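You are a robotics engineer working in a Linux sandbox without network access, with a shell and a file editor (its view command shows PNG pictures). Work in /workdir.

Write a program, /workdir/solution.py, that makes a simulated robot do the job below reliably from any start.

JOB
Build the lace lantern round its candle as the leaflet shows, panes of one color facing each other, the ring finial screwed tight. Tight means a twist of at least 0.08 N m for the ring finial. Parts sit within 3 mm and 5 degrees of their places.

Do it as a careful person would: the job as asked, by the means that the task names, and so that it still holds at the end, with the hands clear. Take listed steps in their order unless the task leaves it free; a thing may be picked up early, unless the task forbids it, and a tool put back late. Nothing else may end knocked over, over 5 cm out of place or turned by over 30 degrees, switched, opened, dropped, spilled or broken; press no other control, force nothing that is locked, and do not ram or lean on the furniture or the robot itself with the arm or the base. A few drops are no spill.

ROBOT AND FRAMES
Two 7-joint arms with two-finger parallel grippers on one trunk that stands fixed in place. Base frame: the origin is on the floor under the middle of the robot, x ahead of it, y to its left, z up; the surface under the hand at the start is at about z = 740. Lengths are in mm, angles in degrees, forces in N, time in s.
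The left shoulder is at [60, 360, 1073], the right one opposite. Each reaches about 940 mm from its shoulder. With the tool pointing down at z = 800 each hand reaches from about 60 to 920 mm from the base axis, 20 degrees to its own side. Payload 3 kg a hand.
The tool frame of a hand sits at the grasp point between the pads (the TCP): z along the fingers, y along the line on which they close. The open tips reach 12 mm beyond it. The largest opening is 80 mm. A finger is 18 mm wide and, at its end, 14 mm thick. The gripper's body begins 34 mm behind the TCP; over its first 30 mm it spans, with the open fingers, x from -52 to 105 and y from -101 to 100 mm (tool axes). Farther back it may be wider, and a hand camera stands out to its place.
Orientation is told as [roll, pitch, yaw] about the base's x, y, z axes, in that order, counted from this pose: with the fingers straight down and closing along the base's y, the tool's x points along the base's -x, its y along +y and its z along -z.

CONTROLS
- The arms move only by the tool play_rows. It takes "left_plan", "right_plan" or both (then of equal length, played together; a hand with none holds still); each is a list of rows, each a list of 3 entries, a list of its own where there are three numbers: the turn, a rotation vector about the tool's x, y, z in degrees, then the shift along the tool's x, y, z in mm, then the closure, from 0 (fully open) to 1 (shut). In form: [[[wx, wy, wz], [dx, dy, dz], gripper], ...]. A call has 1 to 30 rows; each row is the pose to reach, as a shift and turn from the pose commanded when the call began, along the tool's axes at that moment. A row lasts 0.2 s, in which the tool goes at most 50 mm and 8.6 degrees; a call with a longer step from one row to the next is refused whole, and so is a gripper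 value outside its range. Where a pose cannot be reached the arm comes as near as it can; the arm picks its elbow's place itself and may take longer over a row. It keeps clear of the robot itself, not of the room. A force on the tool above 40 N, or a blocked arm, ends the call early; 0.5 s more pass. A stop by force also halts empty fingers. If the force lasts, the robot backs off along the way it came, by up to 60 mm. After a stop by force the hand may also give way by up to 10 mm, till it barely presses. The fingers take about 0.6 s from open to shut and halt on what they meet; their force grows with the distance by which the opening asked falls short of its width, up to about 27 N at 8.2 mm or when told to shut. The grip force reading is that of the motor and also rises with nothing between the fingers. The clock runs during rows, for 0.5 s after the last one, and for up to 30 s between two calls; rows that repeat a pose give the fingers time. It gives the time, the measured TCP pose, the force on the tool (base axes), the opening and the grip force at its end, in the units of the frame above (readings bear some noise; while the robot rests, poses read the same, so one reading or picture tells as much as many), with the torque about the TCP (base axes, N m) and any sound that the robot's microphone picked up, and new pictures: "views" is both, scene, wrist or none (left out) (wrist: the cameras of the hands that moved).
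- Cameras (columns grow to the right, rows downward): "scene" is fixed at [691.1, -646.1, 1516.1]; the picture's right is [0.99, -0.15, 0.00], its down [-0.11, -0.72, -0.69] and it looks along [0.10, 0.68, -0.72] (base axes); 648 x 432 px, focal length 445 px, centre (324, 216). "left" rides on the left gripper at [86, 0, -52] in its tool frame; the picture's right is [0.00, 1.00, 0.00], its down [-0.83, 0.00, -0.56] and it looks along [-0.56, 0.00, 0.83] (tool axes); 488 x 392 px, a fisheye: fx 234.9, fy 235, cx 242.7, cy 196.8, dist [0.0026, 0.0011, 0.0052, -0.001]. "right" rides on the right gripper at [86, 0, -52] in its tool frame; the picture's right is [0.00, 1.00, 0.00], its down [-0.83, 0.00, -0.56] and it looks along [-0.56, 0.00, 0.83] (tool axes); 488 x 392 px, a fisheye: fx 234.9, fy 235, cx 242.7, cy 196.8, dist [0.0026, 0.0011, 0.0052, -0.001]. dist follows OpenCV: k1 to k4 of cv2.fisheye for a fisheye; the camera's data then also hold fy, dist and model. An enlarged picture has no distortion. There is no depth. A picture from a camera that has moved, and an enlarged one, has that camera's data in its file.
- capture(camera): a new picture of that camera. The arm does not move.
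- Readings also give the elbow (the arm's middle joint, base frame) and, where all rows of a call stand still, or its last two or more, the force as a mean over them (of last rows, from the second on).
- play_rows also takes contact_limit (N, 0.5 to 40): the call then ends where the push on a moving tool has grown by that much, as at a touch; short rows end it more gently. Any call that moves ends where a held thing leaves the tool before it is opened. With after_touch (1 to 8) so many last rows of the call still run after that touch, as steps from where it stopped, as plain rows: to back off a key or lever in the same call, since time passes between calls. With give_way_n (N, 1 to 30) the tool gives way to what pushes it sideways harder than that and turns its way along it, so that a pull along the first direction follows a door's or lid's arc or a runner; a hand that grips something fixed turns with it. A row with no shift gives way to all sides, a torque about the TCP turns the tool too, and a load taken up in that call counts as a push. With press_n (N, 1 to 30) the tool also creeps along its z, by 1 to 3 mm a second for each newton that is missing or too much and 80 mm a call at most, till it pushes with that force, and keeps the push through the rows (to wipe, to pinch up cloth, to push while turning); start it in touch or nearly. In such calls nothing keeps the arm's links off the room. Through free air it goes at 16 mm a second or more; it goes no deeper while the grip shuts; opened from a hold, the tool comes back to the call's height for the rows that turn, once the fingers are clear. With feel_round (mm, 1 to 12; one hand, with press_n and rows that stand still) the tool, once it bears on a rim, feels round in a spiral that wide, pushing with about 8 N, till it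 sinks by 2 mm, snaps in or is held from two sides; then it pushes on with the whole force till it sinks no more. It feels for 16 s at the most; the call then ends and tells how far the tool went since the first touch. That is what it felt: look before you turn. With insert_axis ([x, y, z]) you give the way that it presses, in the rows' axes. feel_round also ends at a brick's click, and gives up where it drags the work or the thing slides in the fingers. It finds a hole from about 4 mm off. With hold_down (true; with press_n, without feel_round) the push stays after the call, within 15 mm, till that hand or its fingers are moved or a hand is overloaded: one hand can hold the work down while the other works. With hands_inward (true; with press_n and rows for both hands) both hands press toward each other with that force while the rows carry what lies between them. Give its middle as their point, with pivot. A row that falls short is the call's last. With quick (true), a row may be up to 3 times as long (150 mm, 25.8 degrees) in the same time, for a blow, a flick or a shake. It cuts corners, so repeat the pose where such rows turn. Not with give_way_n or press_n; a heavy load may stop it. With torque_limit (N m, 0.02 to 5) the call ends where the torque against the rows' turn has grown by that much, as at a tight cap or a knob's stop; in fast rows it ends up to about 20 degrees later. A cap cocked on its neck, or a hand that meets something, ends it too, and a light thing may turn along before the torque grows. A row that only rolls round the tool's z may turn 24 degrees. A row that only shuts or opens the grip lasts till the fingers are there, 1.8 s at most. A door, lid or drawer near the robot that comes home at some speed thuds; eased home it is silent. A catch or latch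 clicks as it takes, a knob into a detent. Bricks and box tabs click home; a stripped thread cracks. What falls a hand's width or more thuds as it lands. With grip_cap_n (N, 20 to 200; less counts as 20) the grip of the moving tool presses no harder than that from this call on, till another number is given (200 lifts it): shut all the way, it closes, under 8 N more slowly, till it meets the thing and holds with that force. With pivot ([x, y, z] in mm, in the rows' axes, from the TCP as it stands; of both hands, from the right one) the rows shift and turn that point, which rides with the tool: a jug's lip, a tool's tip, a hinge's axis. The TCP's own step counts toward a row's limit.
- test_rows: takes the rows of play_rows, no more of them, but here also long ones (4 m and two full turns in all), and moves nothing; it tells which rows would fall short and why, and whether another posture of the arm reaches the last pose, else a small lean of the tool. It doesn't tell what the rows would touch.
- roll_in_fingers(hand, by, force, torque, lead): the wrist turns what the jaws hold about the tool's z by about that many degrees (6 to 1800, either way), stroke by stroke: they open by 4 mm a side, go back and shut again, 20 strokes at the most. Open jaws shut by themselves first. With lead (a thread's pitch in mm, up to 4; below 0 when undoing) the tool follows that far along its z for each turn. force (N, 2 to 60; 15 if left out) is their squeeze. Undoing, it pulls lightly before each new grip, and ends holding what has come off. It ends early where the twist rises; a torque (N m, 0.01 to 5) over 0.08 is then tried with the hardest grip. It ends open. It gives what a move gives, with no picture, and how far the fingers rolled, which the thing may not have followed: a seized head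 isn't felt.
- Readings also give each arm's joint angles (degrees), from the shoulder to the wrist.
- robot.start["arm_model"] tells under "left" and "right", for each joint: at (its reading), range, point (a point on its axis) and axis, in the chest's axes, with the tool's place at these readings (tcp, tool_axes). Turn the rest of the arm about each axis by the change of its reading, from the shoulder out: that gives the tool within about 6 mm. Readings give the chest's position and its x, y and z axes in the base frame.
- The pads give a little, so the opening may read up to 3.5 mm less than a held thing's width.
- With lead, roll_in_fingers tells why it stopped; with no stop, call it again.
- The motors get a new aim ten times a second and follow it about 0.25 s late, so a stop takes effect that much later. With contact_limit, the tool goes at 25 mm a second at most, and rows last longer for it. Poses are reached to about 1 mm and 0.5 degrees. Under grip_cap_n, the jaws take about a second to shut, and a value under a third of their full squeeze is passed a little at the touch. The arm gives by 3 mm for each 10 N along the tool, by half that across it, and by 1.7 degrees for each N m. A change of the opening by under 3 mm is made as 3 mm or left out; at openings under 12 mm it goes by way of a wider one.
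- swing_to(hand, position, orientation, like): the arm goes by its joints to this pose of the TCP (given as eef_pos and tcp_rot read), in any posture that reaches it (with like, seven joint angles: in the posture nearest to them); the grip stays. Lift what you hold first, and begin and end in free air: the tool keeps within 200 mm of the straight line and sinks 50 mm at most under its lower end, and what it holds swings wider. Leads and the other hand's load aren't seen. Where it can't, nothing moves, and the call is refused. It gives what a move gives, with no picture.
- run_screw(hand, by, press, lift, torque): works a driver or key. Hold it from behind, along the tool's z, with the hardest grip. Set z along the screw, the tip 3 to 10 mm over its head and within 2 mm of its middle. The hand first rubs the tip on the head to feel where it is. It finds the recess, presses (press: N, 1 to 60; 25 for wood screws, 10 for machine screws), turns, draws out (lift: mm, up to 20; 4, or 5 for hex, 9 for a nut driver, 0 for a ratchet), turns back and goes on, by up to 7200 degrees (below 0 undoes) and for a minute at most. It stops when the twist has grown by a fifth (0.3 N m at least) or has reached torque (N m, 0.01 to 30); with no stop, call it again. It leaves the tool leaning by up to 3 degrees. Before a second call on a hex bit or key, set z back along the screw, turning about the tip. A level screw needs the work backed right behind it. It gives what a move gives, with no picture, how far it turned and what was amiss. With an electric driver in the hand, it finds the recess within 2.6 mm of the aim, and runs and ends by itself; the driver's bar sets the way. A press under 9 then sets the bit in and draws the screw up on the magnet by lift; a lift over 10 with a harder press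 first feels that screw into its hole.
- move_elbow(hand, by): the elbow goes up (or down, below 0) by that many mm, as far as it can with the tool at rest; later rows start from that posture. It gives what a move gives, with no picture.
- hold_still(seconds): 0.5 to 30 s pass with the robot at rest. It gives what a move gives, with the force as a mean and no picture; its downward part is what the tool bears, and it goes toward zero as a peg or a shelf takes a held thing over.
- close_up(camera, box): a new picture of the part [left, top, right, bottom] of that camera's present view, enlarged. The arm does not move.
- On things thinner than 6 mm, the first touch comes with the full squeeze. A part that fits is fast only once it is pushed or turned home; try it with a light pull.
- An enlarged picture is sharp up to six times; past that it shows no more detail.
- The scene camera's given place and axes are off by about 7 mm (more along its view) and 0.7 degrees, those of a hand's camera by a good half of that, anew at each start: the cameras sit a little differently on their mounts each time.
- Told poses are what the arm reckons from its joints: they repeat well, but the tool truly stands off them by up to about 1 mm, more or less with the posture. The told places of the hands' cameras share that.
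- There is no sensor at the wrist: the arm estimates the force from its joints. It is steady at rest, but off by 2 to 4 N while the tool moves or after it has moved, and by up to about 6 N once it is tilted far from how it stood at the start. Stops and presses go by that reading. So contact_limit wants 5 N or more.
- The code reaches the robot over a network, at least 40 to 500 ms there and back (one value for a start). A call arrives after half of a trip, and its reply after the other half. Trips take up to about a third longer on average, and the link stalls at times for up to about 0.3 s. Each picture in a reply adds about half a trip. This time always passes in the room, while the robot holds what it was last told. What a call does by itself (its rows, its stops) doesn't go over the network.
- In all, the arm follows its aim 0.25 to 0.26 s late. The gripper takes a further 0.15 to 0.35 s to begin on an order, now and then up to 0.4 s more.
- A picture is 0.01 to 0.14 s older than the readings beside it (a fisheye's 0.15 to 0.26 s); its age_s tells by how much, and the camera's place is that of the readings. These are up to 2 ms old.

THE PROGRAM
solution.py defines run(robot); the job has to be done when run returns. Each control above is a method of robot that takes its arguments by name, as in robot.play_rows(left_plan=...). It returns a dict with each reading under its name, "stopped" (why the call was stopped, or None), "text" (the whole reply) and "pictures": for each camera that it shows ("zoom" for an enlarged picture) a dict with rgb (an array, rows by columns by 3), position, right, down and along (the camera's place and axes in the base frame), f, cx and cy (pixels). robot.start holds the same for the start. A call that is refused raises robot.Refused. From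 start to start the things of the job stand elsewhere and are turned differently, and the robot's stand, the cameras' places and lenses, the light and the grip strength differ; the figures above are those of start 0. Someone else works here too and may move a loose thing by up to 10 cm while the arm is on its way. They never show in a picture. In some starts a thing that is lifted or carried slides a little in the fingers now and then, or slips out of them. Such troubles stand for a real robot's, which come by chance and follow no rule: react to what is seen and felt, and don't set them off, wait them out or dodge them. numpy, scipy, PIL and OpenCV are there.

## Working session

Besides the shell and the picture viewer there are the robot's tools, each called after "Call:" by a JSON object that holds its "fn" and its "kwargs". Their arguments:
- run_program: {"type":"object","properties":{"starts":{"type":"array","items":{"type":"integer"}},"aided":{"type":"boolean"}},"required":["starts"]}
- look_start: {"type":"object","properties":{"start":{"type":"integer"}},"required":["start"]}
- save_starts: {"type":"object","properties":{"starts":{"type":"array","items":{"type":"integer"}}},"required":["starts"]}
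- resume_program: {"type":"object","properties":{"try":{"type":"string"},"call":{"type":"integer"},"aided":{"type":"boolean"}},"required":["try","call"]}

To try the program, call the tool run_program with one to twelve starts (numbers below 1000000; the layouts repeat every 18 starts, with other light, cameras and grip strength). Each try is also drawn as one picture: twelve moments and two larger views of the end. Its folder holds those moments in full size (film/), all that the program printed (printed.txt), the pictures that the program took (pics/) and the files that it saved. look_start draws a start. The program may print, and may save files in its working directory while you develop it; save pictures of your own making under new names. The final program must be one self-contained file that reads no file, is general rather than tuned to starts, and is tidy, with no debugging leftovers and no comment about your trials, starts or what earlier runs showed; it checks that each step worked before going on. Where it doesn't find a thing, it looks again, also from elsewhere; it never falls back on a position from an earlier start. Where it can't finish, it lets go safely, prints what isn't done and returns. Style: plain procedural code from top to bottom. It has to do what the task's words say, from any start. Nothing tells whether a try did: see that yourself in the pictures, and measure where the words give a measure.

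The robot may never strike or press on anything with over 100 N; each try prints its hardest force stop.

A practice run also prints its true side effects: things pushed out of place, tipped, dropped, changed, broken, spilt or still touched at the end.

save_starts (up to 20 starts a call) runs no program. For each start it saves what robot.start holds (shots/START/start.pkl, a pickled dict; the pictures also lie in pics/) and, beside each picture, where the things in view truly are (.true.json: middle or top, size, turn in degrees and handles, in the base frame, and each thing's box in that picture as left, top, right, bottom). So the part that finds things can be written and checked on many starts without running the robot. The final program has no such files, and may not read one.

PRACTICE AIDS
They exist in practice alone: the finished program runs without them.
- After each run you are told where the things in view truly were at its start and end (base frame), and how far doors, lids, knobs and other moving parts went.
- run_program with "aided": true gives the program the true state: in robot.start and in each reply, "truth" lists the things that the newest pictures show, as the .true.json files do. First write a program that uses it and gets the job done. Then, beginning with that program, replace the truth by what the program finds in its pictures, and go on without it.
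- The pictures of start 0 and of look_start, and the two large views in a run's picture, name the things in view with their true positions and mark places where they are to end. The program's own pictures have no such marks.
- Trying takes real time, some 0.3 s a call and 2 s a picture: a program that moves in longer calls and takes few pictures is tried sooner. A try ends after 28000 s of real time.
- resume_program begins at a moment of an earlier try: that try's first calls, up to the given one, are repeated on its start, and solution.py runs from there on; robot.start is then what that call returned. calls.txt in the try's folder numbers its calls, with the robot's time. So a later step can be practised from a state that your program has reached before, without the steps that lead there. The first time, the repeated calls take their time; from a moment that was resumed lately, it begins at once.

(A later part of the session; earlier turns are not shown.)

View /workdir/runs/047_start120/film.png

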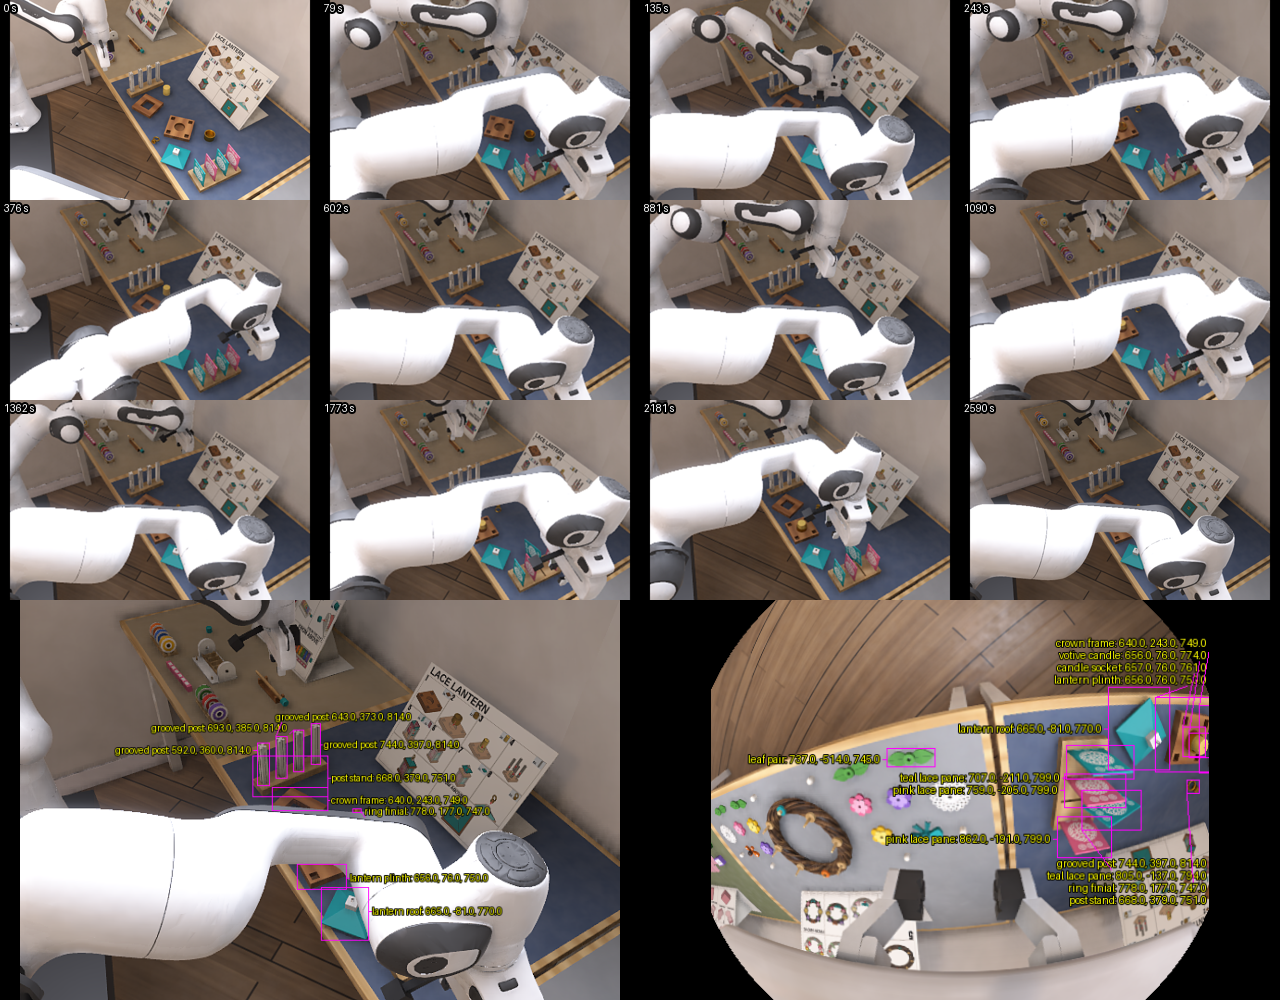

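```bash
cd /workdir; cat src/a_base.py src/c_motion.py src/f_look.py
```

```text
"""Builds the lace lantern: plinth, socket, candle, posts, panes, crown frame, roof, ring finial.

Lengths are in mm, angles in degrees; a pose is a 4 x 4 matrix in the base frame.
"""
import itertools

import cv2
import numpy as np
from numpy.linalg import inv, norm
from scipy.ndimage import gaussian_filter1d
from scipy.spatial import ConvexHull, QhullError
from scipy.spatial.transform import Rotation

HANDS = ("left", "right")
OTHER = {"left": "right", "right": "left"}
SIDE = {"left": 1, "right": -1}
UP = np.array([0.0, 0.0, 1.0])


class Trouble(Exception):
    """A step did not work out; the text says what was seen or felt."""


MISHAPS = (Trouble, ValueError, QhullError)     # a picture that shows nothing of use ends in one of the last two


# ---------------------------------------------------------------- poses

def pose_of(shift=(0, 0, 0), turn=(0, 0, 0)):
    pose = np.eye(4)
    pose[:3, :3] = cv2.Rodrigues(np.radians(np.asarray(turn, float)))[0]
    pose[:3, 3] = shift
    return pose


def move(x=0.0, y=0.0, z=0.0):
    return pose_of((x, y, z))


def spin(x=0.0, y=0.0, z=0.0):
    return pose_of(turn=(x, y, z))


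def carry(pose, points):
    return np.asarray(points, float) @ pose[:3, :3].T + pose[:3, 3]


def turn_of(pose):
    return Rotation.from_matrix(pose[:3, :3]).as_rotvec(degrees=True)


def yaw_of(pose):
    return np.degrees(np.arctan2(pose[1, 0], pose[0, 0]))


def heading_of(pose):
    return np.degrees(np.arctan2(pose[1, 2], pose[0, 2]))


def lean_of(pose):
    return np.degrees(np.arccos(np.clip(pose[2, 2], -1, 1)))


def gap(a, b):
    """Distance and angle between two poses."""
    return norm(a[:3, 3] - b[:3, 3]), norm(turn_of(inv(a) @ b))


def unit(v):
    return v / np.maximum(norm(v, axis=-1, keepdims=True), 1e-9)


DOWN = spin(y=180)
MOUNT = move(86.3, 0, -52) @ spin(y=-34.23) @ spin(z=90)


# ---------------------------------------------------------------- the arms

LINK = {}                              # the robot and its latest readings
AT = {}                                # where each tool is
OPENING = {}                           # the opening last asked of each gripper
BIAS = {}                              # what a pose reading lacks to agree with the camera's place
WORLD = {}                             # the pose of each thing found
SEATED = {}                            # the parts in place, each with its seat on the plinth
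HELD = {}                              # for a hand that holds a part: its name and its pose in the tool frame
GRIPPED = {}                           # the width of what each hand gripped last
ROUTE = {}                             # for each part: where it was taken from, then where it was going
TRIED = []                             # the grasps used so far on parts that were not parked: name, hand, grasp
SHORT = "it fell short"


def call(control, **arguments):
    try:
        reply = getattr(LINK["robot"], control)(**arguments)
    except LINK["robot"].Refused as refusal:
        raise Trouble("%s was refused: %s" % (control, refusal))
    LINK.update({k: v for k, v in reply.items() if k.startswith(HANDS)})
    return reply


def told(hand):
    pose = np.eye(4)
    pose[:3, :3] = Rotation.from_euler("xyz", LINK[hand + "_tcp_rot"], degrees=True).as_matrix()
    pose[:3, 3] = np.array(LINK[hand + "_eef_pos"]) + BIAS[hand]
    return pose @ DOWN


def note(hand, tool):
    AT[hand] = tool
    if hand in HELD:
        WORLD[HELD[hand][0]] = tool @ HELD[hand][1]


def width(hand):
    return LINK[hand + "_gripper_width"]


def downward(hand):
    return (-UP @ AT[hand][:3, :3]).tolist()


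def shoulder(hand):
    return np.array([60.0, 360.0 * SIDE[hand], 1073.0])


def bearing(hand, point):
    return np.degrees(np.arctan2(point[1] - shoulder(hand)[1], point[0] - shoulder(hand)[0]))


def split(hand, tool):
    """A tool pose as place, lean (a level rotation vector) and yaw within the wrist's range."""
    axis = np.cross(-UP, tool[:3, 2])
    lean = unit(axis) * np.degrees(np.arctan2(norm(axis), -tool[2, 2]))
    middle = bearing(hand, tool[:3, 3]) - 45 * SIDE[hand]
    yaw = (yaw_of(pose_of(turn=-lean) @ tool @ DOWN) - middle + 180) % 360 - 180 + middle
    return np.r_[tool[:3, 3], lean, yaw]


def join(parts):
    return pose_of(parts[:3], parts[3:6]) @ spin(z=parts[6]) @ DOWN


def way(hand, start, goal, speed=220.0):
    """Poses, one a row, that lead smoothly from start to goal."""
    a, b = split(hand, start), split(hand, goal)
    rows = max(norm((b - a)[:3]) / (speed * 0.2), (norm((b - a)[3:6]) + abs(b[6] - a[6])) / 8.0)
    if rows < 0.02:
        return [goal]
    ramp = int(min(3, np.ceil(2 * rows)))
    pace = np.convolve(np.ones(int(np.ceil(rows))), np.ones(ramp))
    return [join(a + (b - a) * s) for s in np.cumsum(pace) / pace.sum()]


def play(hand, path, **options):
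    """Plays a list of poses; gives the reason for an early end, or None."""
    while True:
        count = min(30, next((k for k, pose in enumerate(path) if gap(AT[hand], pose)[1] > 170), len(path)))
        steps = [inv(AT[hand]) @ pose for pose in path[:count]]
        rows = [[turn_of(step).tolist(), step[:3, 3].tolist(), 1 - OPENING[hand] / 80] for step in steps]
        stopped = call("play_rows", **{hand + "_plan": rows}, **options)["stopped"]
        distance, angle = gap(told(hand), path[count - 1])
        arrived = not stopped and distance < 3 and angle < 2
        note(hand, path[count - 1] if arrived else told(hand))
        if stopped or count == len(path) or distance > 15 or angle > 8:
            return stopped or (None if arrived else SHORT)
        path = path[count - (not arrived):]


def go(hand, *goals, speed=220.0):
    """Moves through free air by way of the given poses."""
    path = []
    for goal in goals:
        path += way(hand, path[-1] if path else AT[hand], goal, speed)
    stopped = play(hand, path)
    if stopped == SHORT and gap(AT[hand], goals[-1])[0] < 15:
        stopped = play(hand, way(hand, AT[hand], goals[-1], 60))
    if stopped:
        raise Trouble("the %s hand was stopped on its way: %s" % (hand, stopped))


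def feel(hand, goal, speed=20.0, limit=8.0):
    """Moves slowly toward a pose and stops at a touch; gives the distance that was left."""
    play(hand, way(hand, AT[hand], goal, speed), contact_limit=limit)
    return gap(told(hand), goal)[0]


def lift_off(hand, height):
    """Ends a touch and goes just so high over it; the first stretch takes the spring out of the arm."""
    low = told(hand)
    for rise in (3.5, height):
        go(hand, raised(low, rise), speed=20)
        note(hand, told(hand))


def jaws(hand, opening):
    OPENING[hand] = float(np.clip(opening, 0, 80))
    play(hand, [AT[hand]])
    return width(hand)


# ---------------------------------------------------------------- pictures

LENS = {}                              # each hand camera's fisheye data
EYE = {}                               # each hand camera's true pose on its tool


def camera_pose(picture):
    u, _, vt = np.linalg.svd(np.c_[picture["right"], picture["down"], picture["along"]])
    pose = move(*picture["position"])
    pose[:3, :3] = u @ vt
    return pose


def photo(hand, points, margin=4.0):
    """An enlarged picture from a hand's camera that takes in the given points."""
    lens = LENS[hand]
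    seen = carry(inv(AT[hand] @ EYE[hand]), points).reshape(-1, 3)
    angle = np.minimum(np.arctan2(norm(seen[:, :2], axis=1), seen[:, 2]), 0.85)
    pixels = unit(seen[:, :2]) * angle[:, None] * lens["f"] + [lens["cx"], lens["cy"]]
    size = np.array(lens["rgb"].shape[1::-1], float)
    middle = (pixels.min(0) + pixels.max(0)) / 2
    half = np.maximum(np.ptp(pixels, axis=0) / 2 + margin, 32)
    box = np.r_[np.clip(middle - half, 0, size - 40), np.clip(middle + half, 40, size)]
    picture = call("close_up", camera=hand, box=box.tolist())["pictures"]["zoom"]
    note(hand, camera_pose(picture) @ inv(MOUNT))
    return {"image": picture["rgb"].astype(np.float32), "f": picture["f"], "hand": hand, "tool": AT[hand],
            "centre": np.array([picture["cx"], picture["cy"]]) - 0.5, "width": width(hand)}


def wake(robot):
    for record in (LINK, WORLD, HELD, ROUTE, TRIED, SEATED, TINT, MAT):
        record.clear()
    LINK.update(robot.start, robot=robot)
    for hand in HANDS:
        LENS[hand] = robot.start["pictures"][hand]
        AT[hand] = camera_pose(LENS[hand]) @ inv(MOUNT)
        BIAS[hand] = AT[hand][:3, 3] - robot.start[hand + "_eef_pos"]
        EYE[hand] = MOUNT
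        OPENING[hand] = 80.0


# ---------------------------------------------------------------- getting about and looking

LOOKOUTS = [{"left": (640, 190), "right": (640, -230)}, {"left": (600, 330), "right": (600, -60)},
            {"left": (690, 40), "right": (690, -400)}]
SURE, CERTAIN = 0.3, 0.6               # the scores from which a thing counts as seen, and as beyond doubt


def in_reach(hand, tool):
    """A pose drawn toward the shoulder till the arm reaches it."""
    while reach_left(hand, tool) < 8:
        tool = move(*5 * unit((shoulder(hand) - tool[:3, 3]) * [1, 1, 0])) @ tool
    return tool


def rest_pose(hand, height=1060):
    return join([660, 430 * SIDE[hand], height, 0, 0, 0, 0])


def at_height(hand, tool, height):
    """A pose raised to at least this height, as far as the arm reaches there."""
    return in_reach(hand, raised(tool, max(0, height - tool[2, 3])))


def unwind(hand):
    """Swings an arm whose shoulder has wound up toward its stop back into its first posture, high over the work."""
    if abs(LINK[hand + "_joint angles"][0]) > 110:
        play(hand, way(hand, AT[hand], at_height(hand, AT[hand], 1130)))
        if AT[hand][2, 3] > 1020:
            call("swing_to", hand=hand, position=rest_pose(hand, 1130)[:3, 3].tolist(), orientation=[0, 0, 0],
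                 like=LINK["robot"].start[hand + "_joint angles"])
            note(hand, told(hand))


def travel(hand, goal):
    """Goes up, over and down, just so high that the hand and its load pass over everything."""
    name, held = HELD.get(hand, (None, None))
    obstacles = things(name)
    load = carry(held, skin(bounds(name).T, 15)) if name else FINGER_POINTS
    if gap(AT[hand], goal)[0] < 15 and gap(AT[hand], goal)[1] < 10:
        return go(hand, goal, speed=100)
    if gap(AT[hand], goal)[0] > 60:
        unwind(hand)
    for height in np.arange(min(max(AT[hand][2, 3], goal[2, 3]), 1100), 1101, 12):
        ends = [at_height(hand, tool, height) for tool in (AT[hand], goal)]
        if all(room(hand, tool, OPENING[hand] if not name else width(hand), obstacles) > 20
               and clearance(carry(tool, load), obstacles) > 24 and carry(tool, load)[:, 2].min() > TABLE + 25
               for tool in ends + way(hand, *ends, 100)):
            break
    return go(hand, *ends, goal)


def stand_by(hand):
    if gap(AT[hand], rest_pose(hand))[0] > 10:
        travel(hand, rest_pose(hand))


def wide_views(places):
    """A wide picture of the mat from each hand, taken above these places; the hand that makes room goes first."""
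    for hand in sorted(HANDS, key=lambda hand: SIDE[hand] * (AT[hand][1, 3] - places[hand][1])):
        unwind(hand)
        go(hand, at_height(hand, AT[hand], 1060), join([*places[hand], 1120, 0, 12, 0, 0]))
    return [photo(hand, block((x - 100, x + 340), (y - 330, y + 330), [TABLE])) for hand, (x, y) in places.items()]


def inspect(hand, name, pose, radius=9.0):
    """Looks closely where a thing should be; gives the picture, the thing's pose and how sure that is."""
    view = photo(hand, corners(name, pose)[:, None] + 1.5 * radius * np.array([[1, 1, 0], [-1, -1, 0]]))
    return (view, *refine([view], name, pose, radius))


def sight(hand, name, pose, radius=9.0):
    """Notes the pose of a thing that should be within radius of this one; gives the picture."""
    view, pose, sure = inspect(hand, name, pose, radius)
    if sure < SURE:
        raise Trouble("the %s is not where it should be" % name)
    WORLD[name] = pose
    return view


def weigh(name, options, scores):
    """Inspects poses, each by its hand, till one is beyond doubt; notes the best so far and its score."""
    for pose, hand in options:
        if scores[name] < CERTAIN:
            _, pose, sure = inspect(hand, name, pose)
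            if sure > scores[name]:
                WORLD[name], scores[name] = pose, sure


def best_placed(views, pose):
    """The hand whose wide view has a pose nearest to its middle."""
    return min(views, key=lambda view: norm(project(view, pose[:3, 3]) - view["centre"]))["hand"]


def find(names):
    """Looks for things all over the mat, from one lookout after another; gives the wide pictures taken."""
    scores, pictures = dict.fromkeys(names, SURE), []
    for places in LOOKOUTS:
        views = wide_views(places)
        pictures += views
        if not MAT:
            for view in views:
                learn_tint(view)
            find_mat(views)
        for name in names:
            if scores[name] < CERTAIN:
                weigh(name, candidates(views, name, rests(name)[:1])[:4], scores)
        if min(scores.values()) >= CERTAIN:
            break
    if min(scores.values()) == SURE:
        raise Trouble("not found: " + ", ".join(name for name in names if scores[name] == SURE))
    return pictures


def look_round(point):
    """Three close pictures of the place round a point, from different sides."""
    hand = min(HANDS, key=lambda hand: norm(shoulder(hand) - point) + 250 * (hand in HELD))
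    stand_by(OTHER[hand])
    views = []
    for x, y in ((66, 110), (-64, -110), (26, 0)):
        travel(hand, in_reach(hand, join([point[0] + x, point[1] + y, 1110 if hand in HELD else 990, 0, 0, 0, 0])))
        views.append(photo(hand, point + block((-85, 85), (-85, 85), (-40, 40))))
    return views


def hunt(name, pictures, least):
    """Seeks a thing that may have been moved or have fallen; notes its surest pose, if that scores above least."""
    cells = over_mat()
    guesses = [pose for pose, _ in candidates(pictures, name, rests(name))[:4]]
    spots = ([carve(pictures, name, cells)] if name != "lantern" else []) + guesses
    for spot in distinct([move(*middle_of(name, pose)) for pose in spots], 40, 3):
        point = spot[:3, 3]
        views = look_round(point)
        found = [refine(views, name, pose, 9) for pose in guesses if norm(middle_of(name, pose) - point) < 50]
        if name != "lantern":
            pose, sure = settle(views, name, carve(views, name, cells[norm(cells - point, axis=1) < 100]))
            found.append((pose, sure - 0.1 * (kind(name) not in SLENDER)))
        for pose, sure in found:
            if sure > least:
                WORLD[name], least = pose, sure
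        if least >= CERTAIN:
            return


def find_again(names, doubted=None):
    """Looks for things where they were or were going; hunts for the doubted one and those not clearly there."""
    scores, pictures = dict.fromkeys(names, SURE), []
    for places in LOOKOUTS:
        views = wide_views(places)
        pictures += views
        for name in names:
            weigh(name, [(pose, best_placed(views, pose)) for pose in [WORLD[name], *ROUTE.get(name, [])]], scores)
        if doubted in names:
            scores[doubted] = min(scores[doubted], 0.45)
        if min(scores.values()) >= CERTAIN:
            return
    for name in sorted(names, key=scores.get):
        if scores[name] < CERTAIN:
            hunt(name, pictures, scores[name] + 0.1)


def level(hand):
    """Trims the tilt of a hand's camera against the level plinth, and then its place against the fingers."""
    travel(hand, in_reach(hand, join([*WORLD["plinth"][:2, 3] - [50, -40 * SIDE[hand]], 960, 0, 5, 0, 0])))
    view, pose, sure = inspect(hand, "plinth", WORLD["plinth"], 14)
    seen, share = fit([view], shape("plinth"), pose, (3, 3, 3, 1, 1, 1), things("plinth"))
    trusted = sure > SURE and share > 0.6 and lean_of(seen) < 2
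    if not calibrate(hand, np.degrees(np.cross(seen[:3, 2], UP)) if trusted else None):
        print("The %s camera could not be checked against its fingers." % hand)


def unpack_racks(views):
    """Notes the posts and panes in their racks one by one, the panes by their colours."""
    posts, panes = WORLD.pop("postrack"), WORLD.pop("panerack")
    WORLD.update(poststand=posts, panestand=panes)
    for k, seat in enumerate(MODELS["postrack"]["seats"]):
        WORLD["post %d" % k] = posts @ seat
    seats = [panes @ seat for seat in MODELS["panerack"]["seats"]]
    face = block([0], np.linspace(-34, 34, 18), (107, 103, 99))
    tealness = [sum(shows(view, colours(view)["teal"], carry(seat, face)).mean()
                    - shows(view, colours(view)["pink"], carry(seat, face)).mean() for view in views) for seat in seats]
    for k, name in zip(np.argsort(tealness), ("pink 0", "pink 1", "teal 0", "teal 1")):
        WORLD[name] = seats[k]


def survey():
    for hand in HANDS:
        calibrate(hand)
    views = find(["plinth", "frame", "roof", "postrack", "panerack", "candle", "socket", "finial"])
    find_leaflet(views)
    unpack_racks(views)
    for hand in HANDS:
        stand_by(OTHER[hand])
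        level(hand)
```

```bash
cd /workdir; sed -n 1,300p src/g_steps.py
```

```text
# ---------------------------------------------------------------- taking and setting down

def holds(hand):
    """Whether the opening fits the part gripped, which may be wider to jaws that close on a slant."""
    return GRIPPED[hand] - 3.5 < width(hand) < GRIPPED[hand] * (1 + 0.6 * abs(AT[hand][2, 1])) + 1.5


def check_held(hand):
    if not holds(hand):
        raise Trouble("the %s is no longer in the fingers" % HELD[hand][0])


def see_held(hand, views):
    """Measures how the held part sits in the fingers; tells whether it could be made out."""
    check_held(hand)
    (name, held), tool = HELD[hand], AT[hand]
    moves = nudges(tool, span(7.5, 1.5), [0], np.arange(-18, 26, 1.5), [0], span(20, 2), [0])
    pose, share = best_fit(views, shape(name), tool @ held, (3, 1, 3, 1, 4, 1.5), things(name), tool, moves)
    if share > 0.3:
        HELD[hand] = name, inv(tool) @ pose
        note(hand, tool)
    return share > 0.3


def touch_down(hand):
    """Brings fingertips that are near the table to a millimetre over it, by touch, for a grip on a thin edge."""
    feel(hand, raised(AT[hand], -7), 5)
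    lift_off(hand, 1.2)


def grip(name, choice):
    """Closes a hand on a part as planned, after two looks on the way; gives the hand."""
    if not choice:
        raise Trouble("no hand gets at the " + name)
    hand, grasp, size, opening, _ = choice
    TRIED.append((name, hand, grasp))
    stand_by(OTHER[hand])
    OPENING[hand], GRIPPED[hand], planned = opening, size, WORLD[name]
    for height, radius in ((50, 12), (27, 4)):
        travel(hand, raised(WORLD[name] @ grasp, height))
        body = carry(WORLD[name], skin(bounds(name).T, 15))
        if len(in_sight(body, (AT[hand] @ EYE[hand])[:3, 3], things(name))) > 0.3 * len(body):
            sight(hand, name, WORLD[name], radius)
        if gap(planned, WORLD[name])[0] > 14:
            raise Trouble("the %s has moved" % name)
    tool = off_table(WORLD[name] @ grasp, 2.7)
    go(hand, raised(tool, 25), speed=60)
    if feel(hand, tool, 25) > 3:
        raise Trouble("the fingers met something on their way to the " + name)
    if size > 40 and not upright(name) and carry(tool, FINGER_POINTS)[:, 2].min() < TABLE + 3:
        touch_down(hand)
    jaws(hand, 0)
    if not holds(hand):
        jaws(hand, opening)
        raise Trouble("the fingers missed the " + name)
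    HELD[hand], ROUTE[name] = (name, inv(squared(inv(WORLD[name]) @ AT[hand], size))), [WORLD[name]]
    return hand


def take(name, choice):
    hand = grip(name, choice)
    go(hand, raised(AT[hand], 22), speed=50)
    check_held(hand)
    return hand


def let_go(hand, wider=12, rise=45):
    jaws(hand, GRIPPED[hand] + wider)
    del HELD[hand]
    go(hand, in_reach(hand, raised(AT[hand], rise)), speed=100)


def set_down(hand, goal):
    name = HELD[hand][0]
    ROUTE[name].append(goal)
    travel(hand, raised(goal, 22) @ inv(HELD[hand][1]))
    see_held(hand, [photo(hand, corners(name, WORLD[name]), 16)])
    go(hand, raised(goal, 18) @ inv(HELD[hand][1]), speed=60)
    left = feel(hand, raised(goal, 0.3) @ inv(HELD[hand][1]), 14)
    check_held(hand)
    if left > 6:
        raise Trouble("the %s met something on its way down" % name)
    let_go(hand, 14)
    sight(hand, name, goal)


def goal_for(hand, goals):
    """The best of these poses for the part that a hand holds, or None."""
    name, held = HELD[hand]
    return best_goal(hand, name, inv(held), min(80, GRIPPED[hand] + 12), goals)[1]


def put_back(hand):
    """Sets the held part down where it came from, or else on a free spot."""
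    name = HELD[hand][0]
    for goals in (ROUTE[name][:1], alike(name, parking_places(name, [])[:60])):
        goal = goal_for(hand, goals)
        if goal is not None:
            return set_down(hand, goal)
    raise Trouble("there is no place for the " + name)


def hand_over(giver):
    """Passes a part that was lying to the other hand, which takes it by its top; gives that hand."""
    taker, name = OTHER[giver], HELD[giver][0]
    offer, grasp, GRIPPED[taker], OPENING[taker] = meeting(giver)
    travel(giver, offer)
    for back, slide in ((80, 15), (28, 3)):
        go(taker, WORLD[name] @ grasp @ move(z=-back))
        check_held(giver)
        view = photo(taker, corners(name, WORLD[name]), 12 + slide)
        moves = nudges(AT[giver], span(min(slide, 6), 1.5), span(3, 1.5), span(slide, 1.5), [0],
                       span(min(3 * slide, 21), 3), [0])
        pose, share = best_fit([view], shape(name), WORLD[name], (2, 2, 2, 2, 3, 0.7),
                               [(finger_model(width(giver)), AT[giver])], AT[giver], moves)
        if share < 0.3:
            raise Trouble("the %s can't be made out in the other hand" % name)
        HELD[giver], WORLD[name] = (name, inv(AT[giver]) @ pose), pose
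    go(taker, WORLD[name] @ grasp @ move(z=-25), speed=60)
    feel(taker, WORLD[name] @ grasp, 25)
    jaws(taker, 0)
    if not holds(taker):
        raise Trouble("the %s was missed in passing it on" % name)
    del HELD[giver]
    HELD[taker] = name, inv(AT[taker]) @ WORLD[name]
    jaws(giver, GRIPPED[giver] + 16)
    go(giver, AT[giver] @ move(z=-70), speed=120)
    stand_by(giver)
    return taker


def plan_shift(name, places):
    for grasps, k in itertools.product((None, other_grasps(name)), range(0, len(places), 10)):
        choice = plan(name, alike(name, places[k:k + 10]), grasps)
        if choice:
            return choice
    return None


def shift(name, places):
    """Moves a part to the first of these places that a hand can bring it to; tells whether there was one."""
    choice = plan_shift(name, places)
    if choice:
        set_down(take(name, choice), choice[-1])
        TRIED.pop()
    return bool(choice)


def park(name, site, keep_off=()):
    """Moves a part to where it is out of the lantern's way and easy to take later; tells whether it could."""
    places = parking_places(name, [(MODELS["tower"], site), *keep_off])
    for limit in (2.5, 7):
        if shift(name, list(itertools.islice((place for place in places if handy(name, place, site, limit)), 40))):
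            return True
    return False


def unblock(name, site):
    """Moves away a neighbour that keeps the hands from a part or takes up its room; tells whether there was one."""
    others = sorted(set(MOVABLE) & set(WORLD) - {name}, key=lambda other: gap(WORLD[other], WORLD[name])[0])[:3]
    for grasps, other in itertools.product((usual_grasps(name), other_grasps(name)), others):
        if kind(name) not in SLENDER or not plan(name, None, grasps):
            pose = WORLD.pop(other)
            choice = plan(name, None, grasps)
            WORLD[other] = pose
            if choice and park(other, site, [(HAND, WORLD[name] @ choice[1])]):
                return True
    return False


def drag(name, site):
    """Draws a fallen post or pane out of an awkward spot with the shut fingertips; tells whether it could."""
    choice = kind(name) in SLENDER and lean_of(WORLD[name]) > 8 and plan_drag(name, site)
    if not choice:
        return False
    hand, tool, stroke, on_top = choice
    stand_by(OTHER[hand])
    jaws(hand, 0)
    travel(hand, raised(tool, 30))
    touched = feel(hand, raised(tool, -20), 15) > 3
    if touched and on_top:
        path = [AT[hand]] * 3 + way(hand, AT[hand], move(*stroke) @ AT[hand], 25)
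        play(hand, path, press_n=4, insert_axis=downward(hand))
    elif touched:
        lift_off(hand, 1)
        feel(hand, move(*stroke) @ AT[hand], 25)
    note(hand, told(hand))
    go(hand, in_reach(hand, raised(AT[hand], 50)), speed=60)
    jaws(hand, 80)
    ROUTE[name] = [WORLD[name]]
    WORLD[name] = move(*0.7 * stroke) @ WORLD[name]
    find_again([name], name)
    return True


# ---------------------------------------------------------------- putting parts in their seats

FITS = {                               # seats on the plinth, what forms them, and above a seat: mouth and letting go
    "socket": ([move(z=6)], "plinth", 14, 0.7),
    "candle": ([move(z=10)], "socket", 26, 0.7),
    "post": ([move(x, y, 6) for x, y, _ in POCKETS], "plinth", 14, 0.5),
    "teal": ([quarter @ move(42, 0, 20) for quarter in QUARTERS], "post", 122, 31),
    "pink": ([quarter @ move(42, 0, 20) for quarter in QUARTERS], "post", 122, 31),
    "frame": ([move(z=130)], "post", 12, 0.5),
    "roof": ([move(z=139)], "frame", 9, 0.5),
    "finial": ([move(z=190.7)], "roof", 9.5, 5)}


def free_seats(name):
    """The seats still open to a part; a pane goes opposite one of its own colour and beside the others."""
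    seats = FITS[kind(name)][0]
    for other, taken in SEATED.items():
        if kind(name) == kind(other) == "post":
            seats = [seat for seat in seats if gap(seat, taken)[0] > 10]
        elif {kind(name), kind(other)} <= {"teal", "pink"}:
            apart = 84 if kind(name) == kind(other) else 59
            seats = [seat for seat in seats if abs(gap(seat, taken)[0] - apart) < 10]
    return seats


def join_lantern(name, seat):
    """From now on the part is looked for and kept clear of as a piece of the lantern."""
    SEATED[name] = seat
    del WORLD[name]
    top = [other for other in SEATED if other in ("plinth", "frame", "roof")][-1]
    edges = [placed(seat, shape(other)["edges"]) for other, seat in SEATED.items()]
    solids = [carry(seat, solid) for other, seat in SEATED.items() for solid in shape(other)["solids"]]
    MODELS["lantern"] = model(edges, solids, period=360, colour=shape(top)["colour"],
                              spots=carry(SEATED[top], shape(top)["spots"]))


def see_lantern(views, radius):
    pose = move(*WORLD["lantern"][:2, 3], TABLE) @ spin(z=yaw_of(WORLD["lantern"]))
    moves = nudges(pose, span(radius, 1.5), span(radius, 1.5), [0], [0], [0], span(radius / 2, 1.5))
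    pose, share = best_fit(views, shape("lantern"), pose, (3, 3, 0.7, 0.02, 0.02, 2), things("lantern"), pose, moves)
    if share < 0.35:
        raise Trouble("the lantern is not where it stood")
    WORLD["lantern"] = pose


def mates_of(name, seat):
    return [other for other, pose in SEATED.items()
            if kind(other) == FITS[kind(name)][1] and norm((pose - seat)[:2, 3]) < 65]


def see_seat(views, name, seat):
    """Where a seat truly is, going by the tops of the parts that form it."""
    base, meant, seen = WORLD["lantern"], [], []
    for mate in mates_of(name, seat):
        others = things("lantern") + [(shape(other), base @ pose) for other, pose in SEATED.items() if other != mate]
        spread = (0.4, 0.4, 0.2, 0.5, 0.5, 1) if kind(mate) == "post" else (1, 1, 0.5, 0.1, 0.1, 1)
        pose = fit(views, shape(mate), base @ SEATED[mate], spread, others, reaches=(1.6, 1.0, 0.6, 0.6))[0]
        top = oblong(5, 5, shape(mate)["corners"][:, 2].max())
        meant.append(carry(base @ SEATED[mate], top))
        seen.append(carry(pose, top))
    meant, seen = np.vstack(meant), np.vstack(seen)
    turn = np.angle(np.vdot((meant - meant.mean(0)) @ [1, 1j, 0], (seen - seen.mean(0)) @ [1, 1j, 0]), deg=True)
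    return move(*seen.mean(0)) @ spin(z=turn) @ move(*-meant.mean(0)) @ base @ seat


def line_up(hand, name, seat):
    """Brings the held part right over the mouth of its seat, by pictures that show both; gives the seat's pose."""
    mouth = FITS[kind(name)][2]
    travel(hand, raised(WORLD["lantern"] @ seat, mouth + 26) @ inv(HELD[hand][1]))
    for k in range(5):
        mates = np.vstack([corners(mate, WORLD["lantern"] @ SEATED[mate]) for mate in mates_of(name, seat)])
        whole = np.r_[corners(name, WORLD[name]), mates if k else corners("lantern", WORLD["lantern"])]
        views = [photo(hand, whole)]
        if k and kind(name) == "post":
            views.append(photo(hand, carry(WORLD["lantern"] @ seat, block((-22, 22), (-22, 22), (14, 45)))))
        if not see_held(hand, views):
            raise Trouble("the %s can't be made out in the fingers" % name)
        see_lantern(views, 3 if k else 9)
        place = see_seat(views, name, seat)
        distance, angle = gap(WORLD[name], raised(place, mouth + 5))
        go(hand, raised(place, mouth + 5) @ inv(HELD[hand][1]), speed=60)
        if distance < 1.2 and angle < 1:
            break
    return place


def feel_round(hand):
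    """Lets the held part feel round on a rim under a light push; gives the level shift that came of it."""
    start = told(hand)
    play(hand, [AT[hand]] * 3, press_n=8, feel_round=3, insert_axis=downward(hand))
    note(hand, told(hand))
    return move(*(AT[hand] - start)[:2, 3])


def lifts_roof(hand):
    """Tries the finial with a light pull; once its thread has caught, the roof comes along."""
    low, roof = told(hand), WORLD["lantern"] @ SEATED["roof"]
    lift_off(hand, 6.5)
    view, others = photo(hand, corners("roof", roof), 10), things("lantern")
    heights = np.arange(-2, 9.1, 0.5)
    worth = match(view, shape("roof"), roof, screens(view, others), np.array([move(z=z) for z in heights]), 0.5)
    if heights[worth.argmax()] < 3:
        return False
```

```bash
cd /workdir; sed -n 300,580p src/g_steps.py
```

```text
        return False
    feel(hand, low, 9)
    return True


def insert(hand, name, seat):
    """Lowers the held part into its seat; where it lands on the rim, it is lined up anew and then feels its way."""
    _, _, mouth, release = FITS[kind(name)]
    inside = max(release, mouth - 7)
    ROUTE[name] += [raised(WORLD["lantern"] @ seat, height) for height in (0, max(release, mouth - 5))]
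    for k in range(4):
        tool = line_up(hand, name, seat) @ inv(HELD[hand][1])
        go(hand, raised(tool, mouth + 4), speed=60)
        entered = feel(hand, raised(tool, inside), 9) < 2
        check_held(hand)
        if k and not entered:
            tool = feel_round(hand) @ tool
            entered = (AT[hand] - tool)[2, 3] < mouth - 3.5
        if name == "finial":
            entered = entered or lifts_roof(hand)
        elif entered and (AT[hand] - tool)[2, 3] > release:
            entered = feel(hand, raised(tool, release), 20) < 3
        if entered:
            return
        go(hand, raised(tool, mouth + 10), speed=60)
    raise Trouble("the %s does not go into its seat" % name)


def see_seated(hand, name, seat):
    """Looks how a part that was let go sits in the lantern."""
    view = photo(hand, np.r_[corners("lantern", WORLD["lantern"]), corners(name, WORLD["lantern"] @ seat)])
    WORLD[name] = WORLD["lantern"] @ seat
    see_lantern([view], 3)
    place = WORLD["lantern"] @ seat
    WORLD[name], share = fit([view], shape(name), place, (1.5, 1.5, 1.5, 1, 1, 2), things(name), place)
    if share < 0.35:
        raise Trouble("the %s is not seen in its seat" % name)


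def seats_taken(name, slack=0.0):
    """The free seat that a part sits in, or at most slack above, as a list."""
    period, seats = shape(name)["period"] * (name != "finial"), []
    for seat in free_seats(name):
        off = inv(WORLD["lantern"] @ seat) @ WORLD[name]
        yaw = (yaw_of(off) + period / 2) % period - period / 2 if period else 0
        distance = norm(off[:3, 3] - UP * np.clip(off[2, 3], -2, slack))
        if distance < 2.5 + slack / 3 and max(lean_of(off), abs(yaw)) < 3.5 + slack / 2:
            seats.append(seat)
    return seats


def bring_to_seat(name):
    """Takes a part, unless it is held already, and lowers it into a free seat; gives the hand and the seat."""
    release = FITS[kind(name)][3]
    goals = alike(name, [raised(WORLD["lantern"] @ seat, release) for seat in free_seats(name)])
    hand, goal = next(iter(HELD), None), None
    if not hand:
        for _ in range(4):
            choice = plan(name, goals if upright(name) else None)
            if choice or not any(remedy(name, WORLD["lantern"]) for remedy in (park, unblock, drag)):
                break
        hand, goal = take(name, choice), choice[-1]
        if goal is None:
            hand = hand_over(hand)
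    goal = goal_for(hand, goals) if goal is None else goal
    if goal is None:
        raise Trouble("the %s hand can't bring the %s to its seat" % (hand, name))
    seat = raised(inv(WORLD["lantern"]) @ goal, -release)
    insert(hand, name, seat)
    return hand, seat


def fit_part(name):
    if not seats_taken(name):
        hand, seat = bring_to_seat(name)
        let_go(hand)
        see_seated(hand, name, seat)
    if not seats_taken(name):
        raise Trouble("the %s does not sit in its place" % name)
    join_lantern(name, seats_taken(name)[0])


# ---------------------------------------------------------------- the finial

THREAD, PITCH = 6.0, 1.0
PLAY = 4.5                             # how far the roof turns before the plinth follows


def see_turned(hand):
    """Looks at the lantern under the hand; gives how far it has turned clockwise since it was last seen."""
    before = WORLD["lantern"]
    view = photo(hand, carry(before, drum(70, 90, 190)))
    moves = nudges(before, span(4, 2), span(4, 2), [0], [0], [0], np.arange(-70, 19, 2))
    pose, share = best_fit([view], shape("lantern"), before, (3, 3, 1, 0.3, 0.3, 2), things("lantern"), before, moves)
    if share < 0.3:
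        raise Trouble("the lantern can't be made out under the hand")
    WORLD["lantern"] = move(*pose[:2, 3], TABLE) @ spin(z=yaw_of(pose))
    return -yaw_of(inv(before) @ pose)


def turn_about(hand, axis, angle, sink=0.0):
    """Turns the hand clockwise about an upright axis, sinking evenly."""
    parts = np.linspace(0, 1, int(abs(angle) / 16) + 3)[1:]
    path = [axis @ move(z=-sink * s) @ spin(z=-angle * s) @ inv(axis) @ AT[hand] for s in parts]
    stopped = play(hand, path)
    if stopped and stopped != SHORT:
        raise Trouble("the turning hand was stopped: " + stopped)
    note(hand, path[-1])


def regrip(hand, axis):
    """Lets go of the ring, goes back half a turn and grips it again across its middle."""
    held = HELD[hand][1]
    slid = held[2, 3] - GRIPS["finial"][2][2] - 6
    jaws(hand, 48)
    HELD[hand] = "finial", move(z=-slid) @ held
    turn_about(hand, axis, -180, slid)
    jaws(hand, 0)
    if not holds(hand):
        raise Trouble("the finial's ring was missed")


def screw_tight(hand, free):
    """Screws the finial down till it drags the whole lantern round on the mat, which takes about 0.2 N m.

    The first free degrees go in long strokes.
    """
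    axis, turned, dragged = move(*WORLD["finial"][:3, 3]), 0.0, 0.0
    while dragged < PLAY + 8:
        if turned > 360 * (THREAD / PITCH + 3):
            raise Trouble("the finial does not get tight")
        if twist(hand, AT[hand]) < -85:
            regrip(hand, axis)
        angle = min(max(free - turned, 30), twist(hand, AT[hand]) + 100)
        turn_about(hand, axis, angle, PITCH * angle / 360)
        turned += angle
        dragged += see_turned(hand)
    turn_about(hand, axis, 10, 0.8)
    see_turned(hand)
    turn_about(hand, axis, -PLAY, -0.8)


def fit_finial(name):
    """Sets the finial on the roof's stud, unless it is there already, and screws it tight."""
    if seats_taken(name, THREAD):
        hand, free = grip(name, plan(name)), 0
    else:
        hand, free = bring_to_seat(name)[0], 360 * (THREAD / PITCH - 0.6)
    try:
        screw_tight(hand, free)
        yaw = yaw_of(inv(WORLD["lantern"]) @ WORLD[name]) - PLAY
    finally:
        let_go(hand, 38, 30)
    seat = FITS[name][0][0] @ spin(z=yaw)
    see_seated(hand, name, seat)
    if not seats_taken(name):
        raise Trouble("the finial is not down on the roof")
    join_lantern(name, seat)


# ---------------------------------------------------------------- the job

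def set_out_plinth(name):
    """Puts the plinth where both hands reach it, after clearing that spot."""
    fixed, stuck = [], True
    while stuck:
        site = lantern_site(fixed)
        stuck = next((other for other in MOVABLE if in_the_way(other, site) and not park(other, site)), None)
        fixed.append(stuck)
    if not handy("finial", WORLD["finial"], site):
        park("finial", site)
    if not (shift(name, [site]) or unblock(name, site) and shift(name, [site])):
        raise Trouble("no hand gets at the plinth")
    WORLD["lantern"] = WORLD[name]
    join_lantern(name, np.eye(4))


def keep_handy(name):
    """Moves a part that will be hard to get at once the lantern is tall."""
    if not handy(name, WORLD[name], WORLD["lantern"]):
        park(name, WORLD["lantern"])


def free_hands():
    """Backs the hands away from the work, the empty ones first, and forgets what they have lost."""
    for hand in sorted(HANDS, key=lambda hand: hand in HELD):
        note(hand, told(hand))
        if hand not in HELD and OPENING[hand] == 0:
            jaws(hand, width(hand) + 12)
        away = raised(AT[hand], 50) if hand in HELD else AT[hand] @ move(z=-50)
        if AT[hand][2, 3] < 1060:
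            play(hand, way(hand, AT[hand], in_reach(hand, away), 60))
        if hand in HELD and not holds(hand):
            name = HELD.pop(hand)[0]
            WORLD[name] = ROUTE[name][0]


def recover(keep, doubted):
    """After a mishap: looks where everything is now, the doubted part from all sides, and sets a held part down.

    The part named keep stays in the hand, provided it is held by its top.
    """
    free_hands()
    held = [name for name, _ in HELD.values()]
    find_again([name for name in sorted(WORLD, key="lantern".__ne__) if "colour" in shape(name) and name not in held],
               doubted)
    for hand, (name, pose) in list(HELD.items()):
        stand_by(OTHER[hand])
        if name != keep or pose[2, 2] > -0.8:
            put_back(hand)


def next_part(names, tries):
    """Of parts whose order is free, the one to go on with: a fallen one comes first if a hand gets at it."""
    waiting = [name for name, _ in HELD.values() if name in names] or [name for name in names if name not in SEATED]
    if len(waiting) > 1:
        waiting.sort(key=lambda name: lean_of(WORLD[name]) < 10)
        waiting = [name for name in waiting if plan(name, None, usual_grasps(name) + other_grasps(name))] or waiting
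    return waiting[tries // 4 % len(waiting)]


def attempt(step, names):
    """Does a step of the job on one of these parts; after a mishap it puts things straight and tries again."""
    name = None
    for k in range(10):
        LEEWAY["least"] = 5.0 if k < 2 else 1.0
        try:
            if k:
                recover(name if step in (fit_part, fit_finial) and k % 3 else None, name if k > 1 else None)
            name = next_part(names, k)
            if k in (5, 8) and step is fit_part and not HELD:
                drag(name, WORLD["lantern"])
            return step(name)
        except MISHAPS as trouble:
            print("Setback with the %s: %s." % (name, trouble))
    raise Trouble("no way on with the " + name)


def lower_and_release(hand):
    """Lowers the held part right where it is, till it rests on something."""
    name = HELD[hand][0]
    feel(hand, raised(AT[hand], TABLE - corners(name, WORLD[name])[:, 2].min()))
    let_go(hand)


def withdraw():
    """Sets down what is still held and takes the hands clear, as far as that goes."""
    for hand in sorted(HANDS, key=lambda hand: hand in HELD):
        for step in (put_back, lower_and_release, stand_by):
            try:
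                if hand in HELD or step is stand_by:
                    step(hand)
            except MISHAPS as trouble:
                print("In clearing the %s hand: %s." % (hand, trouble))


POSTS, PANES = ["post %d" % k for k in range(4)], ["teal 0", "pink 0", "teal 1", "pink 1"]
STEPS = [(set_out_plinth, ["plinth"]), (fit_part, ["socket"]), (fit_part, ["candle"]),
         (keep_handy, ["finial"]), (keep_handy, ["roof"]), (keep_handy, ["frame"]),
         *[(fit_part, POSTS)] * 4, *[(fit_part, PANES)] * 4,
         (fit_part, ["frame"]), (fit_part, ["roof"]), (fit_finial, ["finial"])]


def run(robot):
    wake(robot)
    try:
        survey()
        for step, names in STEPS:
            attempt(step, names)
        print("The lantern is built and its finial is tight.")
    except MISHAPS as trouble:
        undone = {name: 0 for step, names in STEPS if step is not keep_handy for name in names if name not in SEATED}
        print("Stopped: %s. Not fitted: %s." % (trouble, ", ".join(undone)))
        free_hands()
    withdraw()
```

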